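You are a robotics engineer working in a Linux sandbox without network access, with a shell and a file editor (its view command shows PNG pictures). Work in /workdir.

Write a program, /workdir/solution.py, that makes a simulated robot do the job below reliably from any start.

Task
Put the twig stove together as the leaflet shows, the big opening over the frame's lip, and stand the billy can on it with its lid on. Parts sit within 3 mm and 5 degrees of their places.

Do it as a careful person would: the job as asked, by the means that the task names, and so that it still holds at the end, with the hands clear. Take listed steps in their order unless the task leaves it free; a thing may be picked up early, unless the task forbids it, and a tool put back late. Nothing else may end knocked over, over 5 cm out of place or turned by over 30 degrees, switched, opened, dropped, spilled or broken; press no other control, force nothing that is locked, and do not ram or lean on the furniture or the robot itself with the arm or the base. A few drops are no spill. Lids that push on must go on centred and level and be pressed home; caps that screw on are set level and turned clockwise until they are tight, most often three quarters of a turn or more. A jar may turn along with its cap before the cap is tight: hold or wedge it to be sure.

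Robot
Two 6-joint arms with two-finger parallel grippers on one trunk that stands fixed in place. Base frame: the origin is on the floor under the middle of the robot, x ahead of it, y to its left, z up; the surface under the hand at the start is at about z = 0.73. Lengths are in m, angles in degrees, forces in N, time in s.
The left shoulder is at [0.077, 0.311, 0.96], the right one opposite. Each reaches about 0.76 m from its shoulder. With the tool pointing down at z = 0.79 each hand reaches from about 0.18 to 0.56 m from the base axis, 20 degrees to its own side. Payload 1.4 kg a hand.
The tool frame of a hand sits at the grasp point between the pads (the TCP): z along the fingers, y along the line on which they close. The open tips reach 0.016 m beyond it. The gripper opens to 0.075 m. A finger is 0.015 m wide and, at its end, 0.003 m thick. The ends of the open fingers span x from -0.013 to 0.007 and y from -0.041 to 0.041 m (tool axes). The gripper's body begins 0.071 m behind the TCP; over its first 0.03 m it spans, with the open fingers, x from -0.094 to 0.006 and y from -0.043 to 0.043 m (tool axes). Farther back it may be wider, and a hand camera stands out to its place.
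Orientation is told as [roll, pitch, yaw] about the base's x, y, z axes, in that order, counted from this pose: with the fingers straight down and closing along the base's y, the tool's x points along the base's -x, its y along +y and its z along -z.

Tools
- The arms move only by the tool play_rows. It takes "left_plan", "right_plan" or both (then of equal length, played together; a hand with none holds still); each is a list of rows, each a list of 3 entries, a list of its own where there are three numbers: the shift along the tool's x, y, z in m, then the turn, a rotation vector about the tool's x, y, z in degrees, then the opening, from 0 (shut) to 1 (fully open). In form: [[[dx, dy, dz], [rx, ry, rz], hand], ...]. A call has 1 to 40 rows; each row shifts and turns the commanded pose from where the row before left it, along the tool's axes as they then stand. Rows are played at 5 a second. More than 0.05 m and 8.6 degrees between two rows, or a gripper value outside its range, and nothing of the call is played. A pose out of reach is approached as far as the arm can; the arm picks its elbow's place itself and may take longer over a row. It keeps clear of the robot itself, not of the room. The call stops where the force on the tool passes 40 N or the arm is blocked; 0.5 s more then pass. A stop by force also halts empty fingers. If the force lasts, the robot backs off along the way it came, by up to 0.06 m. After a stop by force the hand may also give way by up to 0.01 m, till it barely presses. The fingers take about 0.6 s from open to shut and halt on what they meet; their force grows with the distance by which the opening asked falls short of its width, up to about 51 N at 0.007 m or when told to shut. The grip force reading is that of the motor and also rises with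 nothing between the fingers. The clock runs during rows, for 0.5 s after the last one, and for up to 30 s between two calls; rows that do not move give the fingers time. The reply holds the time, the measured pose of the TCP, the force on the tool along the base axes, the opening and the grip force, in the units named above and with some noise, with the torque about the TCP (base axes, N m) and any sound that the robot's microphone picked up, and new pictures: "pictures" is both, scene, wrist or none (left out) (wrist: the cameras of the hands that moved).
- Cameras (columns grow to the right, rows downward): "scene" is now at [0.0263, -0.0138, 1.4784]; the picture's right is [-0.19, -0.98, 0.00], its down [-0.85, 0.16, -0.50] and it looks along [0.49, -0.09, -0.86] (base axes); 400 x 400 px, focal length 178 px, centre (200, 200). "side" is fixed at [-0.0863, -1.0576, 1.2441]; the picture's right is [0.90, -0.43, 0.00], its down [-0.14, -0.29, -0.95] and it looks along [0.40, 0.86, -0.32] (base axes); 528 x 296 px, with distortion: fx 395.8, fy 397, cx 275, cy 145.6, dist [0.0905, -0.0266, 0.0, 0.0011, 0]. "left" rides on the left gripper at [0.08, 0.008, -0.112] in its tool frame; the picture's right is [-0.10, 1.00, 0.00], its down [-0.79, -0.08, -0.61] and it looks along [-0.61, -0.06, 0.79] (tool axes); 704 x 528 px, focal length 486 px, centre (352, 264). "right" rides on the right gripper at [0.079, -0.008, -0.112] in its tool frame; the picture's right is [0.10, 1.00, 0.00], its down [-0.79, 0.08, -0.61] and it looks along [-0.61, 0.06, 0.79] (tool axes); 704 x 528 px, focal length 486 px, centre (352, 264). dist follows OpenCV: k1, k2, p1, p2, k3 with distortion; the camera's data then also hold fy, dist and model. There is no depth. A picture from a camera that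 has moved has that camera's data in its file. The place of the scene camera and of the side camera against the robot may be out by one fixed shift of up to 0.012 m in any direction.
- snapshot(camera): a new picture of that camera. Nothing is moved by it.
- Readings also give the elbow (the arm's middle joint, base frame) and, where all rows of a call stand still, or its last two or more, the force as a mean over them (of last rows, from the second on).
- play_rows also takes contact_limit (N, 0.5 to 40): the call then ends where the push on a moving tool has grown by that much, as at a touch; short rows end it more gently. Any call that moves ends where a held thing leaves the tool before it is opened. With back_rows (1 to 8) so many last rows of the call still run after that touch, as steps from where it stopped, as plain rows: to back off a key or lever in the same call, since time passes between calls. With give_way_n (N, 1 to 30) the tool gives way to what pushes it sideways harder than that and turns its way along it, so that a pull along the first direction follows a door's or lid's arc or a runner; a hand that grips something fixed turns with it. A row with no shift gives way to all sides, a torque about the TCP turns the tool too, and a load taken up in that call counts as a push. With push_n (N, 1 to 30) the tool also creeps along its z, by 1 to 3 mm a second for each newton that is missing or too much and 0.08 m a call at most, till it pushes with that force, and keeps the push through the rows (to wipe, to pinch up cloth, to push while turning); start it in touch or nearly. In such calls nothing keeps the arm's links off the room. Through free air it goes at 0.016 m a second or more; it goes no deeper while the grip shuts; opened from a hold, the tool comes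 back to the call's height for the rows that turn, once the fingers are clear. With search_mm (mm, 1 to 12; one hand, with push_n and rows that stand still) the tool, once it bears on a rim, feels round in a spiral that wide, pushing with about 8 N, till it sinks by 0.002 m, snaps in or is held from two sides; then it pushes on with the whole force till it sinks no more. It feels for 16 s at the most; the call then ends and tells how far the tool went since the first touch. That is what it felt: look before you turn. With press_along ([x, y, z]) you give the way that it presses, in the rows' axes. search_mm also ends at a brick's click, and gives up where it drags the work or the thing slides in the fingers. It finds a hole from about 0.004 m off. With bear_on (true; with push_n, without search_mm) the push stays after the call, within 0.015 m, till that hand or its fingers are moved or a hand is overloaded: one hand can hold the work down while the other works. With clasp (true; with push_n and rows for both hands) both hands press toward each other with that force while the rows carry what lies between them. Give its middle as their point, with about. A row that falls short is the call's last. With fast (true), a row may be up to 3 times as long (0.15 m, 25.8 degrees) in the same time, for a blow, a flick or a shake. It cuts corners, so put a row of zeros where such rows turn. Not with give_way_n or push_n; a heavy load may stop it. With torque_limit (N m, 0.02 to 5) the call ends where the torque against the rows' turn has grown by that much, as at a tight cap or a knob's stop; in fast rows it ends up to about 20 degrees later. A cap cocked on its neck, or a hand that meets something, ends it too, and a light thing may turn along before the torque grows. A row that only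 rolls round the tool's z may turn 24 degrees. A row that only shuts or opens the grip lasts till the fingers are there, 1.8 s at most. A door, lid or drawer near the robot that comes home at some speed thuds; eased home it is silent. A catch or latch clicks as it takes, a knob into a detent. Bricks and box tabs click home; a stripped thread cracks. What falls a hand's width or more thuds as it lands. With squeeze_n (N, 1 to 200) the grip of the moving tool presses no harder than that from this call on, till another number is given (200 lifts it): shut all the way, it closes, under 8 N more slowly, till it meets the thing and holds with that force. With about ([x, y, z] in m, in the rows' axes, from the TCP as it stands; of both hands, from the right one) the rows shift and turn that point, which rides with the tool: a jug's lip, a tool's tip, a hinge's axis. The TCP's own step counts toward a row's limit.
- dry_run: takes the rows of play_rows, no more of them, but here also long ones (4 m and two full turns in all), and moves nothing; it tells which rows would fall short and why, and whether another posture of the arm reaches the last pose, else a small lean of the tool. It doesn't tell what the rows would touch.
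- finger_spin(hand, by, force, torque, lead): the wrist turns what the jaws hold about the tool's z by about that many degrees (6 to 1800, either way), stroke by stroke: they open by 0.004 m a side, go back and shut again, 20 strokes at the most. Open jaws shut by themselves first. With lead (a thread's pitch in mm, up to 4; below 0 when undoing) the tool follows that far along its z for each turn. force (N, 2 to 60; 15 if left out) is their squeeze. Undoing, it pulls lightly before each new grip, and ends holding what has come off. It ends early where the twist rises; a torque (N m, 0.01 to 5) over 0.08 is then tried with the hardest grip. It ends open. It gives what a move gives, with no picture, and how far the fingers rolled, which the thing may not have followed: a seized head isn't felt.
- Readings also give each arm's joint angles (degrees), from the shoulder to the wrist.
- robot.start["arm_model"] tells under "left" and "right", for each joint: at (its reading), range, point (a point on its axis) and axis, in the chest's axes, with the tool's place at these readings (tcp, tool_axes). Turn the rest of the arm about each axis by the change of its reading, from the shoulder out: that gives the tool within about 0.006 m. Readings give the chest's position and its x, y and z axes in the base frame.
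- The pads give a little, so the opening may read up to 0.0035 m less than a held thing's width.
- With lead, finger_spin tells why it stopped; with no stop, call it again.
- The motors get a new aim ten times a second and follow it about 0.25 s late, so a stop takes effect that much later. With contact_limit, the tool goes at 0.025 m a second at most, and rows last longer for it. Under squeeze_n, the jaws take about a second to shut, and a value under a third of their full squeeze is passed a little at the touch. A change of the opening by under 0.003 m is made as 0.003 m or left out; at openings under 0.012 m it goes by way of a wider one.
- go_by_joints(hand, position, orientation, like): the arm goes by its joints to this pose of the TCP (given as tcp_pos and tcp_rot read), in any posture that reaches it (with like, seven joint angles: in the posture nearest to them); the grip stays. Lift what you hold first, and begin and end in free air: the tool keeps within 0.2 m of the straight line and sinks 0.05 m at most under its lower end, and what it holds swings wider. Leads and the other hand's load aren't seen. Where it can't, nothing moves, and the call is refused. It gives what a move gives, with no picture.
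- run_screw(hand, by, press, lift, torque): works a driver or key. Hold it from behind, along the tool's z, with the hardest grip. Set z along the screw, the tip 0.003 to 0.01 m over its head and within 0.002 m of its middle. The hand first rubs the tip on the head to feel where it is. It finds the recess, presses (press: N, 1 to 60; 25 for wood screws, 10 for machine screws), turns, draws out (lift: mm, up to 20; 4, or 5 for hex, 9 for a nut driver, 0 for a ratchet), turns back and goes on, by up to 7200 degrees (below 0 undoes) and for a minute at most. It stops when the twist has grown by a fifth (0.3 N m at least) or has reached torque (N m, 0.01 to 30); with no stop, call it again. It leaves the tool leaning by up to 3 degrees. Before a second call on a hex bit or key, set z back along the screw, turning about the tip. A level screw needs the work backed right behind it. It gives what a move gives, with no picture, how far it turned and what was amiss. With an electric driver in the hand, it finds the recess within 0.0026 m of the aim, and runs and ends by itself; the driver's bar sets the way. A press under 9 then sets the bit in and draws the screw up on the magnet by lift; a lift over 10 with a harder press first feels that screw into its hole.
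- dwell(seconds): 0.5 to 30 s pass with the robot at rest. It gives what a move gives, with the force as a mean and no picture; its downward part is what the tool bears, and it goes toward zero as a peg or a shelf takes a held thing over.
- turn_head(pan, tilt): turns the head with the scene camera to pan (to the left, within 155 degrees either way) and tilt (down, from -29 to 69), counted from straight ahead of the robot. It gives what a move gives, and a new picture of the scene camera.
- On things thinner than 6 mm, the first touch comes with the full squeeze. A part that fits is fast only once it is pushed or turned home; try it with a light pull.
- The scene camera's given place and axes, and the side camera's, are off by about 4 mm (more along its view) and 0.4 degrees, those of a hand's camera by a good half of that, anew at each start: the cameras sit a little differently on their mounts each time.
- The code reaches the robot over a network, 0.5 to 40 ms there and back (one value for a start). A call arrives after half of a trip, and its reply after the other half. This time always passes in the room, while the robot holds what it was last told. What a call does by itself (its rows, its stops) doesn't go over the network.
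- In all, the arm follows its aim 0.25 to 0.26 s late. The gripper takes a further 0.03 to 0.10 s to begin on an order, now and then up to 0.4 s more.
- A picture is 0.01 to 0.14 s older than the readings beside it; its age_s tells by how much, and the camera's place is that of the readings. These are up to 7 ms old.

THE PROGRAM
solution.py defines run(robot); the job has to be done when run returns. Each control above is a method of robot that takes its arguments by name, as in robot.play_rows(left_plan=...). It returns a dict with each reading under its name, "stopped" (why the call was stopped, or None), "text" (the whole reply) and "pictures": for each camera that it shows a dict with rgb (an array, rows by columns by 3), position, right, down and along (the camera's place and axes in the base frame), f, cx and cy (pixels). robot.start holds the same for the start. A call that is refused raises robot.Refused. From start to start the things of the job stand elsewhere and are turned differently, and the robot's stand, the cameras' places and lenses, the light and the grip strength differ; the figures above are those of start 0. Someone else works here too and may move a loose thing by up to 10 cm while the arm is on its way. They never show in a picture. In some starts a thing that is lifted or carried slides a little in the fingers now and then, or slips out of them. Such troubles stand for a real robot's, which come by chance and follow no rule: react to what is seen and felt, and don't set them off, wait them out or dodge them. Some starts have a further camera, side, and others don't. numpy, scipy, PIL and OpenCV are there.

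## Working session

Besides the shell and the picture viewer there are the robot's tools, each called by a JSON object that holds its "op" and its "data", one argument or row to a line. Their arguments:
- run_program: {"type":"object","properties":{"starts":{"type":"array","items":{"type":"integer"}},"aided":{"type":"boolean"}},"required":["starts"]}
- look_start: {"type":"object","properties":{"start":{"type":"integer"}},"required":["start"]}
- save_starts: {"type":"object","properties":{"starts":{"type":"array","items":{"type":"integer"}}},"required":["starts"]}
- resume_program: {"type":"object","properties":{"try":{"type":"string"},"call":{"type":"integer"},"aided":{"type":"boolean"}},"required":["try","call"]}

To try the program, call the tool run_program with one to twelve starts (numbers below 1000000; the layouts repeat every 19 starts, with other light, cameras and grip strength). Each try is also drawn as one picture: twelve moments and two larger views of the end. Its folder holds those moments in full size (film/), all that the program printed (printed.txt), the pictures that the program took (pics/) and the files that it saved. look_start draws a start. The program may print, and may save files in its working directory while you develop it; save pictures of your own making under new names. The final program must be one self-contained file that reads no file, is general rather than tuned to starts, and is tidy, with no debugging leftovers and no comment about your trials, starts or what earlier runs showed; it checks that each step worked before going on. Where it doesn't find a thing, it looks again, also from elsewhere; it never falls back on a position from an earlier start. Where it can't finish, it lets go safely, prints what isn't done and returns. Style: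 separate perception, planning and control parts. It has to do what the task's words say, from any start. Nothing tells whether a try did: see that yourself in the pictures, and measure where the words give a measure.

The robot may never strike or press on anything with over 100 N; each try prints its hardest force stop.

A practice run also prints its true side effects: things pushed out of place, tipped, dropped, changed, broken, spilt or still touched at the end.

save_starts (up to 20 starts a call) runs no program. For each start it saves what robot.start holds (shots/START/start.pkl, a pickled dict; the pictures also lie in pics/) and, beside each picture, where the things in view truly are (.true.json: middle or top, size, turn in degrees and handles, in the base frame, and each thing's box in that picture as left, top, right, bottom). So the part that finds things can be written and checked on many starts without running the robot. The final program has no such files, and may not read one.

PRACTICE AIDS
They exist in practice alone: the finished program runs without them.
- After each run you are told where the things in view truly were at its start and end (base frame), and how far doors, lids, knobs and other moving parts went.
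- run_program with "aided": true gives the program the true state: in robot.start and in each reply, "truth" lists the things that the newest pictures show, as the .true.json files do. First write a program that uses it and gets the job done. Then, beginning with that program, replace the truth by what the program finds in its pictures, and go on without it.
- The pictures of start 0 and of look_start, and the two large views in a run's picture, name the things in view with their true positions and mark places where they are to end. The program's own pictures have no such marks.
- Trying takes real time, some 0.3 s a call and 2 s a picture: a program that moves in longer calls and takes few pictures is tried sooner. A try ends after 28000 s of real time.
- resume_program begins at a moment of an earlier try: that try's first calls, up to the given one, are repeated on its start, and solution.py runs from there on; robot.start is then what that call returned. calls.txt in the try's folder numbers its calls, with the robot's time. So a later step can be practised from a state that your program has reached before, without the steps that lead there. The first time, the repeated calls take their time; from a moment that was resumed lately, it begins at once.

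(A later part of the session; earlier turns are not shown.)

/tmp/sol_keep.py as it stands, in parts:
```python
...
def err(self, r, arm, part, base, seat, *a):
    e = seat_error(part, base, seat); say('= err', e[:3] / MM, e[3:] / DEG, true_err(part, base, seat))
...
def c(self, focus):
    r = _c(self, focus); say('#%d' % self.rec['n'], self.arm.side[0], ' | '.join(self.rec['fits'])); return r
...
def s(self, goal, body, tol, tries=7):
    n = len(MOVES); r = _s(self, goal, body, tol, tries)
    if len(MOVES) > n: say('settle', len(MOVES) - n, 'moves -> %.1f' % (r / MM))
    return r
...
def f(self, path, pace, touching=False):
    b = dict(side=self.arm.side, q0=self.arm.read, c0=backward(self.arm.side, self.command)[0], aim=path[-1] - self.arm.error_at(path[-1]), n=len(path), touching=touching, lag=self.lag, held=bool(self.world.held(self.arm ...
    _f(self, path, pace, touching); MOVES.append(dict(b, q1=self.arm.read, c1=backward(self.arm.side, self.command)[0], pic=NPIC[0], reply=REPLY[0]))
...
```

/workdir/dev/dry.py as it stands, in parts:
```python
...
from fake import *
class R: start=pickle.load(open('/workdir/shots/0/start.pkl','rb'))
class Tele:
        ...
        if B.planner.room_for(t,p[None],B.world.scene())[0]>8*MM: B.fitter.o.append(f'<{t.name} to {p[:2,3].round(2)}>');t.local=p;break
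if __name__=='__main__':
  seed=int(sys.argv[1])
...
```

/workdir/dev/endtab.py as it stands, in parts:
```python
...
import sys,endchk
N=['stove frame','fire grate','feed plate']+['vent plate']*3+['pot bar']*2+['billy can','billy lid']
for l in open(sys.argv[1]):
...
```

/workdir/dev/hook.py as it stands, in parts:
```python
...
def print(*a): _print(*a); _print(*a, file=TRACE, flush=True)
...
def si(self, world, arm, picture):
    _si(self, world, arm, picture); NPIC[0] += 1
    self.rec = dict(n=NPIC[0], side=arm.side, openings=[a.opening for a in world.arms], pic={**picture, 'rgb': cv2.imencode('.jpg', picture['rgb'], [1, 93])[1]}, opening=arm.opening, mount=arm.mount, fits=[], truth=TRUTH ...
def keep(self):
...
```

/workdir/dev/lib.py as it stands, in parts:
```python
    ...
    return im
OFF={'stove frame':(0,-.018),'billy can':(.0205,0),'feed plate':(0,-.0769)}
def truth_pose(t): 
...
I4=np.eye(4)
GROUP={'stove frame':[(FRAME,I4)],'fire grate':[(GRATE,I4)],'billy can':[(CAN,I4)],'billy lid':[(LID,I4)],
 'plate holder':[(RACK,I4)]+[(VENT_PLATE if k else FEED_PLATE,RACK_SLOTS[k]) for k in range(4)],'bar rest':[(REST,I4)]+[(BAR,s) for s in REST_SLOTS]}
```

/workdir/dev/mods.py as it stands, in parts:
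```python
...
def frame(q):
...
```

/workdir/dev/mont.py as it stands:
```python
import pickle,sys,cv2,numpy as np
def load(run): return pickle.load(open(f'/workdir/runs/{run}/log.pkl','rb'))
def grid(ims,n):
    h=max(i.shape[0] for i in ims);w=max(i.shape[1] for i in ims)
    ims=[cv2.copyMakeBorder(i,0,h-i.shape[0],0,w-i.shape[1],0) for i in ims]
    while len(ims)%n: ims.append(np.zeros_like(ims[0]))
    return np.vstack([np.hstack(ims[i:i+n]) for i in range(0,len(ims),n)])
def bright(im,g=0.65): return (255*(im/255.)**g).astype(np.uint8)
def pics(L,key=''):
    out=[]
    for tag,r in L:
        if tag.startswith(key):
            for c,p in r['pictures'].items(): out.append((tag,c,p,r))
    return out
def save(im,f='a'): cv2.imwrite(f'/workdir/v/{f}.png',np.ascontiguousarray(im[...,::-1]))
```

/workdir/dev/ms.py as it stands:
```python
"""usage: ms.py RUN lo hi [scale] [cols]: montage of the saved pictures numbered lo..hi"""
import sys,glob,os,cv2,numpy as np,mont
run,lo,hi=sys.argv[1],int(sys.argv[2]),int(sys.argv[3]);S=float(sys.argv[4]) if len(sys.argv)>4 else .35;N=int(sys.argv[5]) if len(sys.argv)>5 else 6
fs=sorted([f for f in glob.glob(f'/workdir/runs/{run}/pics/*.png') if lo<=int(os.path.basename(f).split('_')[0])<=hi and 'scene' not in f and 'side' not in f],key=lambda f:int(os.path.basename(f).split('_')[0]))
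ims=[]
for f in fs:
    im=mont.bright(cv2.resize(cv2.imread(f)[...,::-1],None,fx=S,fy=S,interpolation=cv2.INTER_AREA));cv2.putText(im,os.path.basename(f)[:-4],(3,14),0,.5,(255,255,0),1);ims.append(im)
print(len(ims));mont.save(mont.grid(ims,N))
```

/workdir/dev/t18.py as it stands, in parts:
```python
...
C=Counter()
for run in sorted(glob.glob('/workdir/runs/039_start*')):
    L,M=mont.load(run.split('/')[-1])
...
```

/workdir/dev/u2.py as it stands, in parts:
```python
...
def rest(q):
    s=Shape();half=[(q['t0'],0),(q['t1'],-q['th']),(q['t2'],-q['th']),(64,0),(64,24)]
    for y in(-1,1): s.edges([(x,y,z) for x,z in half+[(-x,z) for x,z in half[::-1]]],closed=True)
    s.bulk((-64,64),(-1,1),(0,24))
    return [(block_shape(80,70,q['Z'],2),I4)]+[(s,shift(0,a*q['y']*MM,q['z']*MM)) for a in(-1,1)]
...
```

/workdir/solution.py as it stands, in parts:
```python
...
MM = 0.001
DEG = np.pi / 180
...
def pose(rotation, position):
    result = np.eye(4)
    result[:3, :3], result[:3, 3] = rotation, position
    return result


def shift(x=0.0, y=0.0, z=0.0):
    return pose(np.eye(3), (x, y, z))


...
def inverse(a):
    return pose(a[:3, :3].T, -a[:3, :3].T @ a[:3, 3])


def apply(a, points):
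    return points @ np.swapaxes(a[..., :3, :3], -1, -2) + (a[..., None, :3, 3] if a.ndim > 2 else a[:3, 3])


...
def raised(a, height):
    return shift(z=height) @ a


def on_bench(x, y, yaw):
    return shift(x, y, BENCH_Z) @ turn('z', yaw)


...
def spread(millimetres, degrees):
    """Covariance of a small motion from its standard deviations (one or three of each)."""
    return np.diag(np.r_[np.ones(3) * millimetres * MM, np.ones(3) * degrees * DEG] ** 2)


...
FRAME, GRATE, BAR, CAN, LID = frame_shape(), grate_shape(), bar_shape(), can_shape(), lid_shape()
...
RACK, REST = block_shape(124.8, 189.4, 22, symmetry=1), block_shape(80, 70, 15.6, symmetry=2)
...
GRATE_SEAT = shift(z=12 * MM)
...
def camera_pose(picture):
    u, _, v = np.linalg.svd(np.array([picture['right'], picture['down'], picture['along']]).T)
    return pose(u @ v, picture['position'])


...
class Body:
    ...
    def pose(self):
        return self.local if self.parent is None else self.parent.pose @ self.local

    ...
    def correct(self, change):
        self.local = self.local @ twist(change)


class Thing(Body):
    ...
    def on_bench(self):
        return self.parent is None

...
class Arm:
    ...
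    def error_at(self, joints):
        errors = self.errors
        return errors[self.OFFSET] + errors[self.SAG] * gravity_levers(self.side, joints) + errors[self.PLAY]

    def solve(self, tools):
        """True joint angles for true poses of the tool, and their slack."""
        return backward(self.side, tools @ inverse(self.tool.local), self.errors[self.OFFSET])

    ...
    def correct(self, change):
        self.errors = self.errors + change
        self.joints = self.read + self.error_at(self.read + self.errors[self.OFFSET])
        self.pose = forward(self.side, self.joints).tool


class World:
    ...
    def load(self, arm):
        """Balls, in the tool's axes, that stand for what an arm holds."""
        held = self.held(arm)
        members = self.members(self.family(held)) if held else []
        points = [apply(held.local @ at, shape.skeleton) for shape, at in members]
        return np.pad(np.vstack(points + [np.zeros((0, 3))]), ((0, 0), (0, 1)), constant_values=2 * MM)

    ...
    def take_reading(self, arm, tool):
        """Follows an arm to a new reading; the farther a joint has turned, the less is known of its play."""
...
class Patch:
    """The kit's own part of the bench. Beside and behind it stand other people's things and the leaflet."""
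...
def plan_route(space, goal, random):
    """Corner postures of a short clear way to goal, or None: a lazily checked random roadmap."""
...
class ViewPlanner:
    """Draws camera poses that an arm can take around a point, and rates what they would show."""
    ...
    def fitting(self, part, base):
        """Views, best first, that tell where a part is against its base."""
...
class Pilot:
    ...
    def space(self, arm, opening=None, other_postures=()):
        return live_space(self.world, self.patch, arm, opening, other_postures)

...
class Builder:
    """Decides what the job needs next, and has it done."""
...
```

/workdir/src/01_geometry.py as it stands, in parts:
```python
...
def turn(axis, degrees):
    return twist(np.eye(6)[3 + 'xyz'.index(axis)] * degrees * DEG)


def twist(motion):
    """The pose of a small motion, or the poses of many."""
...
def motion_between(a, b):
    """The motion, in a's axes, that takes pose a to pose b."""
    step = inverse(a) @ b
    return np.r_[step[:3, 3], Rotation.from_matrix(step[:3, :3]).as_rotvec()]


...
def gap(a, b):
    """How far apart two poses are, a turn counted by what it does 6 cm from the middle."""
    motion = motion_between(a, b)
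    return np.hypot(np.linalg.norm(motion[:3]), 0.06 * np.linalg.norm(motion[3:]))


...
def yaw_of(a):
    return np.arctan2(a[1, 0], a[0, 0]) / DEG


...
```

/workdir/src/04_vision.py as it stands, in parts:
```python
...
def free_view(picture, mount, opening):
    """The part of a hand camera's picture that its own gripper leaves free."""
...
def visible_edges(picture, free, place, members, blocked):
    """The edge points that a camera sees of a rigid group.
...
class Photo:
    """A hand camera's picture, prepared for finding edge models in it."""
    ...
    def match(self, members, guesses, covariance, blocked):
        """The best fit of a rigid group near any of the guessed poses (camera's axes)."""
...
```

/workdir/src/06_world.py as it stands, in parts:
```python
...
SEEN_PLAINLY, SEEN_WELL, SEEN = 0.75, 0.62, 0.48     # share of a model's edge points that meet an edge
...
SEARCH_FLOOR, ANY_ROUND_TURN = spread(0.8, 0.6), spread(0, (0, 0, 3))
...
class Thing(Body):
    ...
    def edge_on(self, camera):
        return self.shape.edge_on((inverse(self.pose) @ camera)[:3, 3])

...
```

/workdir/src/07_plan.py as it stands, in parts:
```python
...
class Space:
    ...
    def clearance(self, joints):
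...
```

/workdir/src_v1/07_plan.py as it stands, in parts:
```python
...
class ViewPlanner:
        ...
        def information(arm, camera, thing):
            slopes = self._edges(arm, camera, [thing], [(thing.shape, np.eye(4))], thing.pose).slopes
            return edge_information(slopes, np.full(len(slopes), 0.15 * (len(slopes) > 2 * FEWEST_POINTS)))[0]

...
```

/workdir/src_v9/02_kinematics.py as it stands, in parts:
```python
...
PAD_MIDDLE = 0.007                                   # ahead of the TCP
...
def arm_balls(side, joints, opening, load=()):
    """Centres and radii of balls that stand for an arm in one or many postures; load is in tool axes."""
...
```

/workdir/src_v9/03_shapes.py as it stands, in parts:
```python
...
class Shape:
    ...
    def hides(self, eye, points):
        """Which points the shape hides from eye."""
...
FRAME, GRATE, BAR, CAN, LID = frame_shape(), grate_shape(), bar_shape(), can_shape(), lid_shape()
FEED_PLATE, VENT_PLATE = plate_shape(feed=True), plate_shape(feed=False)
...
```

```bash
cd /workdir; cat src/04_vision.py; cat src/02_kinematics.py | sed -n 1,114p
```

```text
# ======================================================================================================
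# Perception: fitting edge models to one picture
# ======================================================================================================

Edges = namedtuple('Edges', 'points pixels normals slopes')
Fit = namedtuple('Fit', 'pose information pull share count merit')      # share of its points that meet an edge
NO_FIT = Fit(None, None, None, 0.0, 0, -np.inf)

ORIENTATIONS = 8
EDGE_NOISE, MODEL_ERROR = 0.65, 0.2 * MM             # in pixels, and on the thing
NEAREST = 0.06
INDEPENDENT_POINTS = 40
CHANCE_HITS = 0.3


def camera_pose(picture):
    u, _, v = np.linalg.svd(np.array([picture['right'], picture['down'], picture['along']]).T)
    return pose(u @ v, picture['position'])


def project(picture, points):
    """Pixels of points that are given in the camera's axes."""
    depth = np.maximum(points[..., 2:], 0.01)
    return points[..., :2] / depth * picture['f'] + (picture['cx'] - 0.5, picture['cy'] - 0.5)


def free_view(picture, mount, opening):
    """The part of a hand camera's picture that its own gripper leaves free."""
    free = np.ones(picture['rgb'].shape[:2], np.uint8)
    finger = np.array([(8, -1, 17), (-9, -1, 17), (8, 4, 17), (-9, 4, 17), (9, 13, -40), (9, 25, -66),
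                       (9, -1, -66), (-60, -1, -66), (-60, 25, -66)]) * MM + (0, opening * FULL_OPENING / 2, 0)
    body = np.array(list(itertools.product((-90, 9), (-48, 48), (-66, -110)))) * MM
    for part in (finger, finger * (1, -1, 1), body):
        corners = project(picture, apply(inverse(mount), part))
        cv2.fillConvexPoly(free, cv2.convexHull(corners.astype(np.int32)), 0)
    return cv2.erode(free, np.ones((13, 13), np.uint8), borderValue=0) > 0


def visible_edges(picture, free, place, members, blocked):
    """The edge points that a camera sees of a rigid group.

    place is the group's pose in the camera's axes, members are (shape, pose in the group), and blocked
    tells for points in the camera's axes whether something else hides them.
    """
    eye = inverse(place)[:3, 3]
    outlines = [shape.outline(apply(inverse(at), eye)) for shape, at in members]
    points = np.vstack([apply(at, p) for (p, _), (_, at) in zip(outlines, members)])
    directions = np.vstack([d @ at[:3, :3].T for (_, d), (_, at) in zip(outlines, members)])
    seen = apply(place, points)
    pixels = project(picture, seen)
    tangents = project(picture, apply(place, points + directions * MM)) - pixels
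    lengths = np.linalg.norm(tangents, axis=1) + 1e-9
    keep = ((seen[:, 2] > NEAREST) & (lengths * seen[:, 2] > 0.25 * MM * picture['f'])
            & (pixels > 0).all(1) & (pixels < free.shape[::-1]).all(1))
    keep[keep] = free[pixels[keep, 1].astype(int), pixels[keep, 0].astype(int)]
    for shape, at in members:
        keep[keep] = ~shape.hides(apply(inverse(at), eye), apply(inverse(at), points[keep]))
    keep[keep] = ~blocked(seen[keep])
    normals = tangents[keep, ::-1] * (-1, 1) / lengths[keep, None]
    seen = seen[keep]
    across = np.column_stack([normals, -(normals * seen[:, :2]).sum(1) / seen[:, 2]]) * picture['f'] / seen[:, 2:]
    across = across @ place[:3, :3]
    slopes = np.hstack([across, np.cross(points[keep], across)])
    return Edges(points[keep], pixels[keep], normals, slopes)


def edge_information(slopes, weights):
    """Weights of edge points as measurements; neighbours share their errors, so they count for less."""
    variances = EDGE_NOISE ** 2 + ((MODEL_ERROR * slopes[:, :3]) ** 2).sum(1)
    weights = weights * min(1, INDEPENDENT_POINTS / (weights.sum() + 1e-9)) / variances
    return slopes.T @ (slopes * weights[:, None]), weights


class Photo:
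    """A hand camera's picture, prepared for finding edge models in it."""

    def __init__(self, picture, free):
        self.picture, self.free = picture, free
        image = picture['rgb'].astype(np.float32)
        self.image = cv2.GaussianBlur(np.log(image + 0.35 * np.median(image)), (0, 0), 0.7)
        self.random = np.random.default_rng(0)
        self.levels = self._edge_maps()

    def _edge_maps(self):
        """How edge-like each pixel is for each orientation, at four degrees of blur."""
        gx, gy = (cv2.Sobel(self.image, cv2.CV_32F, *order, scale=1 / 8) for order in ((1, 0), (0, 1)))
        xx, xy, yy = (cv2.blur(cv2.transform(g, np.full((1, 3), 1 / 3)), (3, 3)) for g in (gx * gx, gx * gy, gy * gy))
        angles = np.arange(ORIENTATIONS) * np.pi / ORIENTATIONS
        across = [np.sqrt(np.maximum(c * c * xx + 2 * c * s * xy + s * s * yy, 0))
                  for c, s in zip(np.cos(angles).tolist(), np.sin(angles).tolist())]
        pyramids = []
        for k in range(ORIENTATIONS):
            strength = np.maximum(across[k] - across[k - ORIENTATIONS // 2], 0) * self.free
            pyramid = [strength / (strength + 0.03)]
            for _ in range(3):
                pyramid.append(cv2.pyrDown(pyramid[-1]))
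            pyramids.append([np.pad(cv2.GaussianBlur(m, (0, 0), 0.7) - 0.7 * cv2.GaussianBlur(m, (0, 0), 3), 1)
                             for m in pyramid])
        return [np.array(maps) for maps in zip(*pyramids)]

    def _scores(self, edges, places, level):
        maps = self.levels[level]
        bins = np.round(np.arctan2(edges.normals[:, 1], edges.normals[:, 0]) / np.pi * ORIENTATIONS).astype(int)
        pixels = project(self.picture, apply(places.astype(np.float32), edges.points.astype(np.float32)))
        cells = np.clip(pixels / 2 ** level + 1.5, 0, np.array(maps.shape[:0:-1]) - 1).astype(int)
        return maps[bins % ORIENTATIONS, cells[..., 1], cells[..., 0]].mean(1)

    def side_scores(self, corners, level):
        """How well each side of many polygons (camera's axes) meets an edge."""
        maps, pixels = self.levels[level], project(self.picture, corners).astype(np.float32)
        sides = np.roll(pixels, -1, 1) - pixels
        bins = np.round(np.arctan2(sides[..., 0], -sides[..., 1]) / np.pi * ORIENTATIONS).astype(int) % ORIENTATIONS
        points = pixels[:, :, None] + sides[:, :, None] * np.linspace(0.07, 0.93, 8, dtype=np.float32)[:, None]
        cells = np.clip(points / 2 ** level + 1.5, 0, np.array(maps.shape[:0:-1], np.float32) - 1).astype(np.int32)
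        return maps[bins[..., None], cells[..., 1], cells[..., 0]].mean(2)

    def _draw(self, covariance, count):
        return self.random.normal(size=(count, 6)) @ np.linalg.cholesky(covariance).T

    def _search(self, edges, place, covariance, modes):
        """Poses near place at which the edges fit well, with their scores: a coarse to fine random search."""
        total = len(edges.points)
        edges = Edges(*(column[::max(1, total // 130)] for column in edges))
        metric = edges.slopes.T @ edges.slopes / len(edges.points)
        prior = np.linalg.inv(covariance)
        start = int(np.clip(np.log2(np.sqrt(np.trace(metric @ covariance)) / 2.5), 0, 2))
        volume = np.sqrt(np.linalg.det(np.eye(6) + covariance @ metric / 4 ** start))
        motions = self._draw(covariance, int(np.clip(30 * volume, 300, 6000)))
        motions = motions[np.argsort(-self._scores(edges, place @ twist(motions), start))]
        found = []
        while len(motions) and len(found) < modes:
            best, apart = motions[:1], motions - motions[0]
            motions = motions[((apart @ metric) * apart).sum(1) > 4 ** (start + 1)]
            for level in (start, start, max(start - 1, 0), max(start - 1, 0), 0):
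                steps = self._draw(np.linalg.inv(metric / 4 ** level / 0.7 + prior), 160)
                samples = np.vstack([best, best[np.arange(160) % len(best)] + steps])
                scores = self._scores(edges, place @ twist(samples), level)
                scores = scores - 0.002 * ((samples @ prior) * samples).sum(1)
                best = samples[np.argsort(-scores)[:8]]
            found.append((scores.max() * np.sqrt(total), place @ twist(best[0])))
        return found

    def _nearest_edges(self, edges, blur):
        """For each edge point the offset to the picture's nearest edge, and that edge's weight."""
        span = np.arange(-int(2.5 * blur) - 1.5, int(2.5 * blur) + 1.6, 0.5)
        profile = 0
        for along in range(-2, 3):
            centres = edges.pixels + along * edges.normals[:, ::-1] * (-1, 1)
            grid = (centres[:, None] + span[:, None] * edges.normals[:, None]).astype(np.float32)
            profile = profile + cv2.remap(self.image, grid, None, cv2.INTER_LINEAR, borderMode=cv2.BORDER_REPLICATE)
        slope = np.sqrt((((profile[:, 2:] - profile[:, :-2]) / 5) ** 2).mean(2))
        before, middle, after, span = slope[:, :-2], slope[:, 1:-1], slope[:, 2:], span[2:-2]
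        merit = np.minimum(middle, 0.08) * (middle >= before) * (middle > after) * np.exp(-0.5 * (span / blur) ** 2)
        peak = np.arange(len(merit)), merit.argmax(1)
        vertex = 0.25 * (before - after)[peak] / ((before - 2 * middle + after)[peak] - 1e-9)
        weights = np.clip((middle[peak] - 0.007) / 0.025, 0, 1) * (merit[peak] > 0)
        return span[peak[1]] + np.clip(vertex, -0.5, 0.5), weights

    def _refine(self, edges_at, place, expected, covariance):
        prior = np.linalg.inv(covariance)
        for blur in (2.0, 1.4, 1.0, 1.0):
            edges = edges_at(place)
            if len(edges.points) < 12:
                return NO_FIT
            offsets, strengths = self._nearest_edges(edges, blur)
            motion, back = np.zeros(6), motion_between(place, expected)
            for _ in range(4):
                misses = offsets - edges.slopes @ motion
                information, weights = edge_information(edges.slopes, strengths / (1 + (misses / (0.5 * blur)) ** 2))
                motion = np.linalg.solve(information + prior, edges.slopes.T @ (weights * offsets) + prior @ back)
            place = place @ twist(motion)
        misses = offsets - edges.slopes @ motion
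        hits = strengths * (abs(misses) < 1)
        merit = (hits - CHANCE_HITS).sum() - back @ prior @ back
        return Fit(place, information, edges.slopes.T @ (weights * misses), hits.mean(), len(hits), merit)

    def match(self, members, guesses, covariance, blocked):
        """The best fit of a rigid group near any of the guessed poses (camera's axes)."""
        def edges_at(place):
            return visible_edges(self.picture, self.free, place, members, blocked)

        found = []
        for guess in guesses:
            edges = edges_at(guess)
            if len(edges.points) >= 12:
                modes = 6 if len(guesses) == 1 else 2
                found += [(*mode, guess) for mode in self._search(edges, guess, covariance, modes)]
        found.sort(key=lambda mode: -mode[0])
        fits = [self._refine(edges_at, place, guess, covariance) for _, place, guess in found[:2 + len(guesses) // 3]]
        return max(fits, key=lambda fit: fit.merit, default=NO_FIT)

# ======================================================================================================
# The arms' kinematics and shape
# ======================================================================================================

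TOOL_DOWN = np.diag([-1.0, 1.0, -1.0, 1.0])
SHOULDER = {LEFT: np.array([0.06, 0.3, 0.96]), RIGHT: np.array([0.06, -0.3, 0.96])}
SHOULDER_LINK, UPPER_ARM, WRIST_LINK = 0.02, 0.264, 0.074
FOREARM, FOREARM_BEND = np.hypot(0.245, 0.06), np.arctan2(0.06, 0.245)
WRIST_TO_TCP = np.array([0.044, 0.0, 0.1663])
JOINT_LOW = np.array([-100, -40, 21, -88, -86, -118]) * DEG
JOINT_HIGH = np.array([100, 118, 165, 88, 86, 118]) * DEG
FULL_OPENING = 0.075
PAD_MIDDLE = 0.007                                   # ahead of the TCP

Chain = namedtuple('Chain', 'tool points axes')


def _rotations(axis, angles):
    i, j = (axis + 1) % 3, (axis + 2) % 3
    result = np.zeros(np.shape(angles) + (3, 3))
    result[..., axis, axis] = 1
    result[..., i, i] = result[..., j, j] = np.cos(angles)
    result[..., j, i], result[..., i, j] = np.sin(angles), -np.sin(angles)
    return result


def _turned(x, y, angle):
    cos, sin = np.cos(angle), np.sin(angle)
    return cos * x - sin * y, sin * x + cos * y


def _span(elbow):
    return np.sqrt(UPPER_ARM ** 2 + FOREARM ** 2 + 2 * UPPER_ARM * FOREARM * np.cos(elbow - FOREARM_BEND))


def forward(side, joints):
    """Tool pose, joint points and joint axes for one or many sets of six joint angles."""
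    swing, shoulder, elbow, pitch, bend, roll = np.moveaxis(joints, -1, 0)
    base = _rotations(2, swing)
    upper = base @ _rotations(1, shoulder)
    fore = base @ _rotations(1, shoulder + elbow - FOREARM_BEND)
    link = base @ _rotations(1, shoulder + elbow + pitch - np.pi)
    wrist = link @ _rotations(0, bend)
    points = [SHOULDER[side] + 0 * base[..., 0]]
    for step in (SHOULDER_LINK * base[..., 0], UPPER_ARM * upper[..., 2], FOREARM * fore[..., 2],
                 -WRIST_LINK * link[..., 2], 0):
        points.append(points[-1] + step)
    tool = np.zeros(np.shape(swing) + (4, 4))
    tool[..., :3, :3] = wrist @ _rotations(2, roll) @ TOOL_DOWN[:3, :3]
    tool[..., :3, 3], tool[..., 3, 3] = points[-1] + tool[..., :3, :3] @ WRIST_TO_TCP, 1
    axes = [base[..., 2], base[..., 1], base[..., 1], base[..., 1], link[..., 0], wrist[..., 2]]
    return Chain(tool, np.stack(points, -2), np.stack(axes, -2))


def backward(side, tool, offset=0.0):
    """Joint angles for one or many tool poses, and their slack (below 0: out of reach).

    The slack is the least of the degrees left to the limits of joints that read offset too low, and of
    the stretch left in the arm, counted in steps of 1.5 mm.
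    """
    wrist = tool[..., :3, 3] - tool[..., :3, :3] @ WRIST_TO_TCP - SHOULDER[side]
    swing = np.arctan2(wrist[..., 1], wrist[..., 0])
    (xx, xy), (zx, zy) = (_turned(tool[..., 0, k], tool[..., 1, k], -swing) for k in (0, 2))
    bend, lean = np.arcsin(np.clip(zy, -1, 1)), np.arctan2(-zx, -tool[..., 2, 2])
    xz, xx = _turned(tool[..., 2, 0], xx, -lean)
    roll = np.arctan2(-_turned(xy, xz, -bend)[0], -xx)
    out = np.hypot(wrist[..., 0], wrist[..., 1]) - SHOULDER_LINK + WRIST_LINK * np.sin(lean)
    up = wrist[..., 2] + WRIST_LINK * np.cos(lean)
    span = np.hypot(out, up)
    fold = np.arccos(np.clip((span ** 2 - UPPER_ARM ** 2 - FOREARM ** 2) / (2 * UPPER_ARM * FOREARM), -1, 1))
    shoulder = np.arctan2(out, up) - np.arctan2(FOREARM * np.sin(fold), UPPER_ARM + FOREARM * np.cos(fold))
    elbow = fold + FOREARM_BEND
    joints = np.stack([swing, shoulder, elbow, lean - shoulder - elbow + np.pi, bend, roll], -1)
    read = joints - offset
    slack = np.minimum(read - JOINT_LOW, JOINT_HIGH - read).min(-1) / DEG
    stretch = _span(JOINT_LOW[2]) - _span(read[..., 2]) - np.maximum(span - UPPER_ARM - FOREARM, 0)
    return joints, np.minimum(slack, stretch / (1.5 * MM))


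def jacobian(side, joints):
    """The tool's small motion, in base axes about the base's origin, for each joint's turn."""
    chain = forward(side, joints)
    return np.hstack([np.cross(chain.points, chain.axes), chain.axes]).T


def gravity_levers(side, joints):
    """The lever with which the arm's own weight turns each joint."""
    chain = forward(side, joints)
    hand = apply(chain.tool, np.array([[-0.04, 0.0, -0.12]]))
    forearm = chain.points[..., 2:4, :].mean(-2, keepdims=True)
    middles = hand + np.array([0, 0.4, 0.4, 0, 0, 0])[:, None] * (forearm - hand)
    return (np.cross(middles - chain.points, (0, 0, -1)) * chain.axes).sum(-1)


FINGER_BALLS = np.array([(0, 2, 12, 4), (-1, 3, 3, 6), (-3, 4, -8, 8), (-4, 5, -20, 10), (-3, 7, -35, 11),
                         (-20, 6, -33, 10), (-4, 9, -53, 13), (-28, 9, -51, 13), (-54, 8, -56, 12),
                         (-80, 8, -62, 12)]) * MM
HAND_BALLS = np.array([(x, y, -77, 19) for x in (-8, -44, -80) for y in (-30, 0, 30)]
                      + [(-44, 0, z, 35) for z in (-105, -135, -166, -190)]
                      + [(88, 0, -123, 31), (50, 0, -123, 14), (10, 0, -123, 14)]) * MM


def arm_balls(side, joints, opening, load=()):
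    """Centres and radii of balls that stand for an arm in one or many postures; load is in tool axes."""
    chain = forward(side, joints)
    finger = FINGER_BALLS + (0, opening * FULL_OPENING / 2, 0, 0)
    hand = np.vstack([finger, finger * (1, -1, 1, 1), HAND_BALLS, np.reshape(load, (-1, 4))])
    elbow, wrist, centre = (chain.points[..., k, :] for k in (2, 3, 4))
    links = [elbow + (wrist - elbow) * t for t in (0, 0.25, 0.5, 0.75, 1)]
    links.append(centre + 0.056 * chain.axes[..., 4, :])
    centres = np.concatenate([apply(chain.tool, hand[:, :3]), np.stack(links, -2)], -2)
    return centres, np.r_[hand[:, 3], 0.06, 0.05, 0.045, 0.045, 0.042, 0.04]
```

```bash
cd /workdir; cp -r src src_v10; cp solution.py dev/solution_v10.py; cd dev; python ms.py 041_start168 140 306 .3 9; cat > r1.py <<'E'
"""rebuild the world of a saved moment of run 168 and ask for watching views"""
from lib import *
import json
S=pickle.load(open('/workdir/shots/0/start.pkl','rb'))
def pic(run,name):
    d=json.load(open(f'/workdir/runs/{run}/pics/{name}.json'));d['rgb']=cv2.imread(f'/workdir/runs/{run}/pics/{name}.png')[...,::-1].copy();return d
class R: start=S
def world168():
    B=Builder(R);K,W=B.kit,B.world
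    def put(t,p,l): W.put(t,p,l,spread(1,1));t.lost=False
    put(K.frame,None,on_bench(.500,-.034,24)@shift(0,.018));put(K.grate,K.frame,GRATE_SEAT)
    put(K.rack,None,on_bench(.516,.273,-76));put(K.rest,None,on_bench(.432,.111,-102))
    put(K.can,None,on_bench(.671,-.091,-136)@shift(-.0205));put(K.lid,None,on_bench(.509,-.219,0))
    start=[(FRAME,on_bench(.648,.09,-84)@shift(0,.018)),(GRATE,on_bench(.478,-.074,-50)),(RACK,on_bench(.52,.28,-83)),(REST,K.rest.pose),(CAN,K.can.pose),(LID,K.lid.pose)]
    B.pilot.patch=Patch([apply(p,s.skeleton)[:,:2] for s,p in start])
    return B,K,W,put
if __name__=='__main__':
    B,K,W,put=world168();L,Rr=W.arms;vents=K.steps[1].parts
    put(vents[0],K.frame,VENT_SEATS[0])
    p=pic('041_start168','402_left');W.take_reading(L,camera_pose(p)@inverse(L.mount));L.opening=0
    q=pic('041_start168','397_right');W.take_reading(Rr,camera_pose(q)@inverse(Rr.mount))
    seat=K.frame.pose@VENT_SEATS[2];tool=L.tool.pose;print('tool in seat',(inverse(seat)@tool)[:3,3]/MM,'z',tool[:3,2],L.joints/DEG)
    put(vents[1],L.tool,inverse(tool)@seat)
    joints,slack=L.solve(np.array([raised(tool,h) for h in (.12,.11,.1,.05,0)]));print(slack)
    L.read=joints[0]-L.error_at(joints[0]);L.correct(0)
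    for k in range(4):
        sp=B.pilot.space(Rr,1.0,joints[2:]);vp=ViewPlanner(W,sp,B.pilot.random);v=vp.fitting(vents[1],K.frame)
        print(len(v),[(round(x.worth,2),plan_route(B.pilot.space(Rr,1.0),x.joints,B.pilot.random) is not None) for x in v[:4]])
E
python r1.py
```

```text
40
tool in seat [15.481 80.92  94.761] z [ 0.786  0.118 -0.606] [-42.601  47.532  81.75   11.286  38.269  42.81 ]
[34.833 37.503 40.049 47.731 47.731]
40 [(np.float64(-0.87), True), (np.float64(-0.87), True), (np.float64(-0.95), True), (np.float64(-1.07), True)]
26 [(np.float64(-1.08), True), (np.float64(-1.17), True), (np.float64(-1.17), True), (np.float64(-1.18), True)]
22 [(np.float64(-0.9), True), (np.float64(-0.98), True), (np.float64(-1.18), True), (np.float64(-1.22), True)]
32 [(np.float64(-1.06), True), (np.float64(-1.08), True), (np.float64(-1.17), True), (np.float64(-1.18), True)]
```

View /workdir/v/a.png

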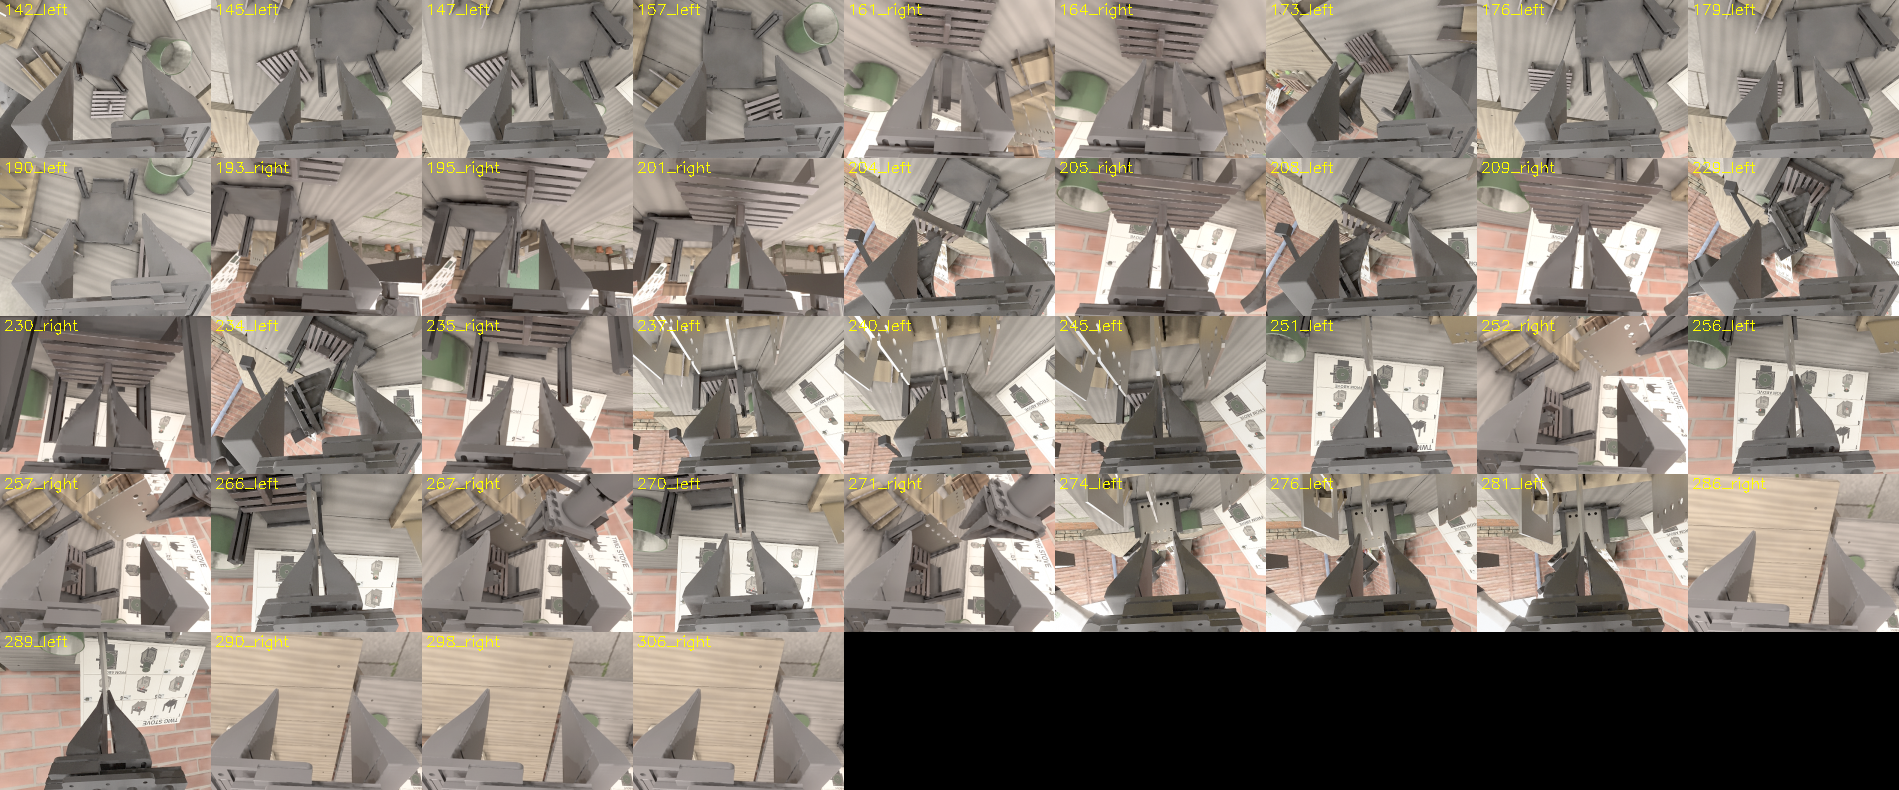

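```bash
cd /workdir/dev; cat > r2.py <<'E'
from r1 import *
B,K,W,put=world168();L,Rr=W.arms;vents=K.steps[1].parts
p=pic('041_start168','402_left');W.take_reading(L,camera_pose(p)@inverse(L.mount));L.opening=0
q=pic('041_start168','397_right');W.take_reading(Rr,camera_pose(q)@inverse(Rr.mount))
tool=L.tool.pose;yaw=np.degrees(np.arctan2(tool[1,2],tool[0,2]));print(tool[:3,3],yaw)
for dx in (-20,0,20):
  pads=apply(tool,np.array([0,0,PAD_MIDDLE]));seat=on_bench(*pads[:2],yaw)@shift(dx*MM,0,.012)
  for k in (0,):
    put(K.frame,None,seat@inverse(VENT_SEATS[2]));print(K.frame.pose[:3,3],yaw_of(K.frame.pose))
    put(vents[0],K.frame,VENT_SEATS[0]);put(vents[1],L.tool,inverse(tool)@seat)
    joints,slack=L.solve(np.array([raised(tool,h) for h in (.12,.11,.1,.05,0)]))
    L.read=joints[0]-L.error_at(joints[0]);L.correct(0)
    for k in range(4):
        sp=B.pilot.space(Rr,1.0,joints[2:]);vp=ViewPlanner(W,sp,B.pilot.random);v=vp.fitting(vents[1],K.frame)
        print(len(v),[(round(float(x.worth),2),plan_route(B.pilot.space(Rr,1.0),x.joints,B.pilot.random) is not None) for x in v[:4]])
    W.take_reading(L,camera_pose(p)@inverse(L.mount))
E
python r2.py
```

```text
[ 0.525 -0.02   0.837] 8.55961602028188
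[0.503 0.029 0.73 ] 98.5596160202819
13 [(-0.94, True), (-1.34, True), (-1.4, True), (-1.46, True)]
9 [(-0.96, True), (-1.05, True), (-1.09, True), (-1.14, True)]
16 [(-0.91, True), (-0.93, True), (-1.0, True), (-1.06, True)]
9 [(-0.99, True), (-1.03, True), (-1.09, True), (-1.16, True)]
[0.523 0.032 0.73 ] 98.5596160202819
4 [(-1.46, True), (-1.86, True), (-1.94, True), (-2.28, True)]
10 [(-1.07, True), (-1.13, True), (-1.3, True), (-1.34, True)]
5 [(-1.1, True), (-1.4, True), (-1.41, True), (-1.42, True)]
7 [(-0.91, True), (-1.02, True), (-1.12, True), (-1.39, True)]
[0.543 0.035 0.73 ] 98.5596160202819
14 [(-0.91, True), (-1.05, True), (-1.06, True), (-1.11, True)]
5 [(-1.11, True), (-1.34, True), (-1.48, True), (-1.67, True)]
7 [(-0.97, True), (-1.24, True), (-1.24, True), (-1.35, True)]
7 [(-1.03, True), (-1.11, True), (-1.43, True), (-1.63, True)]
```

```bash
cd /workdir; sed -n 262,385p runs/041_start168/calls.txt | awk '{d=$2-p; p=$2; printf "%s:%s+%.1f ", $1, substr($4,1,4), d}'; echo; for f in 281_left 286_right 289_left 290_right 385_left; do python - <<E
import json;d=json.load(open('runs/041_start168/pics/$f.json'));print('$f',d['position'],d['along'])
E
done; ls runs/041_start168/pics/*_scene.png
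```

```text
262:play+627.0 263:play+1.9 264:play+1.0 265:play+0.9 266:snap+0.0 267:play+1.5 268:play+0.9 269:play+1.2 270:play+1.1 271:play+0.9 272:play+1.0 273:play+0.9 274:play+1.1 275:play+1.2 276:play+1.1 277:play+1.5 278:play+1.0 279:play+0.9 280:snap+0.0 281:play+1.4 282:play+1.0 283:play+0.9 284:play+1.0 285:play+1.0 286:play+1.1 287:play+0.9 288:play+1.2 289:play+1.8 290:play+1.4 291:snap+0.5 292:play+2.1 293:play+1.1 294:snap+0.0 295:play+1.8 296:play+1.2 297:play+0.9 298:play+0.9 299:play+1.0 300:play+1.1 301:play+1.1 302:play+1.6 303:snap+0.0 304:play+1.8 305:snap+0.1 306:play+1.7 307:play+0.9 308:play+1.0 309:play+0.9 310:play+1.0 311:play+0.9 312:play+1.1 313:play+1.2 314:play+1.5 315:play+1.1 316:play+1.0 317:snap+0.0 318:play+1.7 319:play+0.9 320:play+0.9 321:play+1.0 322:play+0.9 323:play+0.9 324:play+1.2 325:play+1.2 326:play+1.5 327:play+1.0 328:snap+0.0 329:play+2.1 330:play+1.2 331:play+1.1 332:play+1.1 333:play+1.2 334:play+0.9 335:play+1.1 336:play+1.2 337:play+1.1 338:play+1.5 339:play+1.4 340:play+1.5 341:play+1.1 342:snap+0.1 343:snap+1.0 344:play+2.4 345:play+1.1 346:snap+0.1 347:play+2.4 348:play+1.2 349:play+1.1 350:play+0.9 351:play+0.9 352:play+1.0 353:snap+0.0 354:snap+1.4 355:play+2.0 356:play+1.1 357:play+1.0 358:play+0.9 359:snap+0.0 360:play+2.4 361:play+1.2 362:snap+0.0 363:play+2.3 364:play+1.5 365:play+2.2 366:snap+0.0 367:play+6.7 368:snap+0.1 369:play+3.2 370:play+1.4 371:snap+0.0 372:play+3.8 373:play+1.5 374:play+2.2 375:snap+0.0 376:play+2.2 377:play+6.1 378:play+8.0 379:snap+0.1 380:play+3.1 381:play+0.9 382:play+1.0 383:snap+0.0 384:play+2.7 385:play+0.9 
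281_left [0.4523, 0.4251, 0.8634] [0.2014, -0.9791, -0.0285]
286_right [0.1828, -0.4348, 1.1208] [0.533, 0.0591, -0.844]
289_left [0.3959, -0.0701, 0.9444] [0.9776, 0.2101, 0.0022]
290_right [0.1827, -0.4348, 1.1208] [0.5327, 0.0594, -0.8443]
385_left [0.396, -0.0751, 0.8465] [0.9793, 0.2025, -0.0027]
runs/041_start168/pics/000_scene.png
runs/041_start168/pics/003_scene.png
```

```bash
cd /workdir; sed -n 225,262p runs/041_start168/calls.txt | awk '{d=$2-p; p=$2; printf "%s:%s+%.1f ", $1, substr($4,1,4), d}'; echo; cd dev; cat > r3.py <<'E'
from r1 import *
import json
def setup(err=None):
    B,K,W,put=world168();L,Rr=W.arms;vents=K.steps[1].parts
    p=pic('041_start168','402_left');W.take_reading(L,camera_pose(p)@inverse(L.mount));L.opening=0
    q=pic('041_start168','397_right');W.take_reading(Rr,camera_pose(q)@inverse(Rr.mount))
    if err is not None:
        for a in W.arms: a.correct(err.normal(size=18)*np.sqrt(np.diag(a.prior)))
    tool=L.tool.pose;yaw=np.degrees(np.arctan2(tool[1,2],tool[0,2]))
    pads=apply(tool,np.array([0,0,PAD_MIDDLE]));seat=on_bench(*pads[:2],yaw)@shift(.02,0,.012)
    put(K.frame,None,seat@inverse(VENT_SEATS[2]));put(vents[0],K.frame,VENT_SEATS[0]);put(vents[1],L.tool,inverse(tool)@seat)
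    joints,slack=L.solve(np.array([raised(tool,h) for h in (.12,.11,.1,.05,0)]))
    L.read=joints[0]-L.error_at(joints[0]);L.correct(0);return B,K,W,vents[1],joints[2:]
if __name__=='__main__':
  rng=np.random.default_rng(1)
  for n in range(12):
    B,K,W,part,way=setup(rng);Rr=W.arms[1];B.pilot.random=np.random.default_rng(n);t=time.time()
    v=ViewPlanner(W,B.pilot.space(Rr,1.0,way),B.pilot.random).fitting(part,K.frame);t=time.time()-t
    print('%.1fs'%t,len(v),'here %.0f'%(B.pilot.space(Rr).clearance(Rr.joints[None])[0]/MM),[(round(float(x.worth),2),plan_route(B.pilot.space(Rr,1.0),x.joints,B.pilot.random) is not None) for x in v[:4]])
E
python r3.py
```

```text
225:play+559.5 226:play+1.5 227:play+1.4 228:snap+0.0 229:snap+1.0 230:play+3.1 231:play+2.1 232:snap+0.1 233:snap+1.4 234:play+7.3 235:snap+0.0 236:play+3.3 237:snap+0.0 238:play+2.4 239:play+1.9 240:play+1.5 241:play+2.2 242:snap+0.0 243:play+9.2 244:play+9.6 245:play+1.9 246:snap+0.4 247:play+1.9 248:play+1.3 249:snap+0.0 250:snap+0.6 251:play+1.9 252:play+0.9 253:play+0.9 254:play+1.2 255:play+1.5 256:play+0.9 257:play+1.0 258:snap+0.0 259:play+1.7 260:play+1.1 261:play+1.0 262:play+1.3 
0.2s 8 here 50 [(-0.93, True), (-1.07, True), (-1.35, True), (-1.5, True)]
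0.4s 16 here 50 [(-0.79, True), (-0.86, True), (-1.1, True), (-1.11, True)]
0.3s 7 here 50 [(-1.06, True), (-1.51, True), (-1.57, True), (-2.19, True)]
0.6s 11 here 50 [(-0.79, True), (-0.9, True), (-0.91, True), (-0.98, True)]
0.3s 10 here 50 [(-0.98, True), (-1.05, True), (-1.37, True), (-1.39, True)]
0.2s 8 here 50 [(-1.0, True), (-1.02, True), (-1.42, True), (-1.45, True)]
0.2s 7 here 50 [(-1.04, True), (-1.28, True), (-1.39, True), (-1.43, True)]
0.4s 19 here 50 [(-0.88, True), (-0.88, True), (-0.96, True), (-1.09, True)]
0.3s 12 here 50 [(-0.87, True), (-0.97, True), (-1.04, True), (-1.3, True)]
0.3s 13 here 50 [(-0.79, True), (-0.98, True), (-1.02, True), (-1.06, True)]
0.2s 6 here 50 [(-1.03, True), (-1.11, True), (-1.42, True), (-2.03, True)]
0.2s 8 here 46 [(-0.94, True), (-1.23, True), (-1.35, True), (-1.41, True)]
```

```bash
cd /workdir/dev; cat > r4.py <<'E'
import glob,json,os,numpy as np,sys
for run in sorted(glob.glob('/workdir/runs/'+sys.argv[1])):
    fs=sorted(glob.glob(run+'/pics/*_left.json')+glob.glob(run+'/pics/*_right.json'),key=lambda f:int(os.path.basename(f).split('_')[0]));out=[]
    for f in fs[2:]:
        p=np.array(json.load(open(f))['position'])
        if np.linalg.norm(np.abs(p)-(0.183,0.428,1.12))<0.03: out.append(os.path.basename(f)[:-5])
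    print(os.path.basename(run),len(fs),out)
E
python r4.py '0[34][901]_start1*'; python r4.py '041_start[5-9]*'
cat > r5.py <<'E'
from r3 import *
rng=np.random.default_rng(1)
B,K,W,part,way=setup(rng);Rr=W.arms[1];sp=B.pilot.space(Rr,1.0,way)
middle = part.pose[:3, 3] * (1, 1, 0) + (0, 0, (3 * part.pose[2, 3] + K.frame.pose[2, 3]) / 4)
for dist,el in (((.22,.36),(15,60)),((.22,.5),(10,75)),((.36,.5),(15,60))):
    count=5000;r=rng
    az,roll=r.uniform(-np.pi,np.pi,(2,count));ang=np.column_stack([az,np.pi/2+r.uniform(*el,count)*DEG,roll]);c=np.tile(np.eye(4),(count,1,1));c[:,:3,:3]=Rotation.from_euler('ZYZ',ang).as_matrix();c[:,:3,3]=middle-c[:,:3,2]*r.uniform(*dist,(count,1));c=c@turn('x',-9)
    j,s=Rr.solve(c@inverse(Rr.camera.local));k=s>8;t=time.time();cl=sp.clearance(j[k]);print(dist,el,k.sum(),(cl>.03).sum(),(cl>.022).sum(),'%.2fs'%(time.time()-t));print((c[k][cl>.03][:,:3,3]*1000).round()[:8])
E
python r5.py
```

```text
030_start103 21 []
031_start101 19 []
039_start132 263 []
039_start140 158 []
039_start141 150 []
039_start142 131 []
039_start143 221 []
039_start144 151 []
039_start145 148 []
039_start146 142 []
039_start147 147 []
039_start148 286 []
039_start149 179 []
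039_start150 144 []
040_start152 162 []
040_start153 148 []
040_start154 149 []
040_start155 127 []
040_start156 188 []
040_start157 152 []
040_start158 150 []
040_start159 201 []
040_start160 234 []
040_start161 141 []
040_start162 154 []
040_start163 136 []
041_start164 182 []
041_start165 161 []
041_start166 174 []
041_start167 163 []
041_start168 429 ['286_right', '290_right', '298_right', '306_right', '321_right', '332_right', '335_right', '344_right', '346_right', '359_right', '370_right', '386_right', '397_right']
041_start169 133 []
041_start170 150 []
041_start18455 136 ['089_left', '093_left', '118_left', '122_left']
041_start5021 221 []
041_start60218 190 []
041_start7342 147 []
041_start90417 154 []
(0.22, 0.36) (15, 60) 711 16 40 0.46s
[[ 449. -292.  955.]
 [ 572. -306.  916.]
 [ 351. -266.  954.]
 [ 593. -291. 1003.]
 [ 412. -289.  997.]
 [ 447. -274.  922.]
 [ 433. -280.  920.]
 [ 416. -209. 1070.]]
(0.22, 0.5) (10, 75) 543 61 83 0.11s
[[ 437. -308.  926.]
 [ 268. -231.  965.]
 [ 228. -315.  994.]
 [ 442. -431. 1037.]
 [ 343. -411.  992.]
 [ 336. -294. 1141.]
 [ 250. -221. 1071.]
 [ 392. -370. 1029.]]
(0.36, 0.5) (15, 60) 506 137 162 0.10s
[[ 251. -227. 1094.]
 [ 443. -394. 1085.]
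 [ 149. -144.  974.]
 [ 270. -307.  953.]
 [ 222. -175. 1037.]
 [ 335. -313. 1073.]
 [ 494. -283. 1107.]
 [ 474. -445. 1033.]]
```

```bash
cd /workdir/dev; nproc; cat > r6.py <<'E'
"""wide fits of seated plates in logged pictures: expected right, and expected 4.4 mm / 5.5 deg wrong"""
from lib import *
from multiprocessing import Pool
SH={'frame':FRAME,'lid':LID,'billy can':CAN,'plate holder':RACK,'bar rest':REST,'grate':GRATE,'feed plate':FEED_PLATE,'vent plate':VENT_PLATE,'pot bar':BAR}
PLAY=spread((1,2.5,.8),(1.2,.6,3))
def one(run):
    L,M=mont.load(run);out=[];rng=np.random.default_rng(0)
    for r in L:
        if 'n' not in r or rng.random()>.4: continue
        P=r['poses'];F=P[0][1]
        if P[0][2]: continue
        photo=None
        for k,(nm,p,lost) in enumerate(P):
            if 'plate' not in nm or 'holder' in nm: continue
            seats=[F@s@turn('z',a) for s in [FEED_SEAT,*VENT_SEATS] for a in (0,180)];seat=min(seats,key=lambda s:gap(s,p))
            if gap(seat,p)>3*MM or SH[nm].edge_on((inverse(p)@r['cam'])[:3,3]): continue
            if photo is None:
                pic={**r['pic'],'rgb':cv2.imdecode(r['pic']['rgb'],1)};photo=Photo(pic,free_view(pic,r['mount'],r['opening']))
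            o=1-(r['side']=='right');cen,rad=arm_balls(['left','right'][o],r['joints'][o],r['openings'][o]);cen=apply(inverse(r['cam']),cen)
            sol=[(SH[n2],inverse(p2)@r['cam']) for j,(n2,p2,l2) in enumerate(P) if j!=k and not l2]
            def blocked(points):
                al=np.clip(points@cen.T/(points**2).sum(1,keepdims=True),0,1);h=(np.linalg.norm(al[...,None]*points[:,None]-cen,axis=2)<rad+MM).any(1)
                for s,pl in sol: h|=s.hides(pl[:3,3],apply(pl,points))
                return h
            e=inverse(r['cam'])@seat;mem=[(SH[nm],I4)];n=len(visible_edges(pic,photo.free,e,mem,blocked).points)
            if n<.33*len(SH[nm].points): continue
            cov=3*(PLAY+spread(.4,.25))+SEARCH_FLOOR;row=[n/len(SH[nm].points),nm=='feed plate',np.linalg.norm(e[:3,3])]
            for w in (I4,shift(0,rng.choice([-4.4,4.4])*MM)@turn('z',rng.choice([-5.5,5.5]))):
                f=photo.match(mem,[e@w],cov,blocked)
                if f.pose is None: row+=[0]*7;continue
                off=np.linalg.solve(f.information+np.linalg.inv(PLAY)*.5,f.information@motion_between(e@w,f.pose)+f.pull)
                m=motion_between(e,e@w@twist(off));row+=[f.share,*(m[:3]/MM),*(m[3:]/DEG)]
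            out.append(row)
    return out
if __name__=='__main__':
    runs=[d.split('/')[-1] for d in sorted(glob.glob('/workdir/runs/039_start*'))]
    with Pool(4) as pl: A=np.array(sum(pl.map(one,runs),[]))
    np.save('/tmp/r6.npy',A);print(len(A))
    for name,c in (('expected right',3),('expected wrong',10)):
        ok=A[:,c]>SEEN;t=np.linalg.norm(A[ok,c+1:c+4],axis=1);a=np.linalg.norm(A[ok,c+4:c+7],axis=1)
        print(name,'seen',ok.mean(),'mm',np.percentile(t,[50,90,97,99]),'deg',np.percentile(a,[50,90,97,99]),'off>3mm or 3.6deg',((t>3)|(a>3.6)).mean())
E
time OMP_NUM_THREADS=1 OPENBLAS_NUM_THREADS=1 python r6.py
```

```text
2
312
expected right seen 1.0 mm [0.711 1.332 2.513 3.165] deg [0.299 0.702 1.21  1.848] off>3mm or 3.6deg 0.019230769230769232
expected wrong seen 0.9967948717948718 mm [0.727 1.404 2.725 5.437] deg [0.308 0.701 1.318 3.116] off>3mm or 3.6deg 0.028938906752411574
real	1m25.242s
user	2m30.637s
sys	0m15.956s
```

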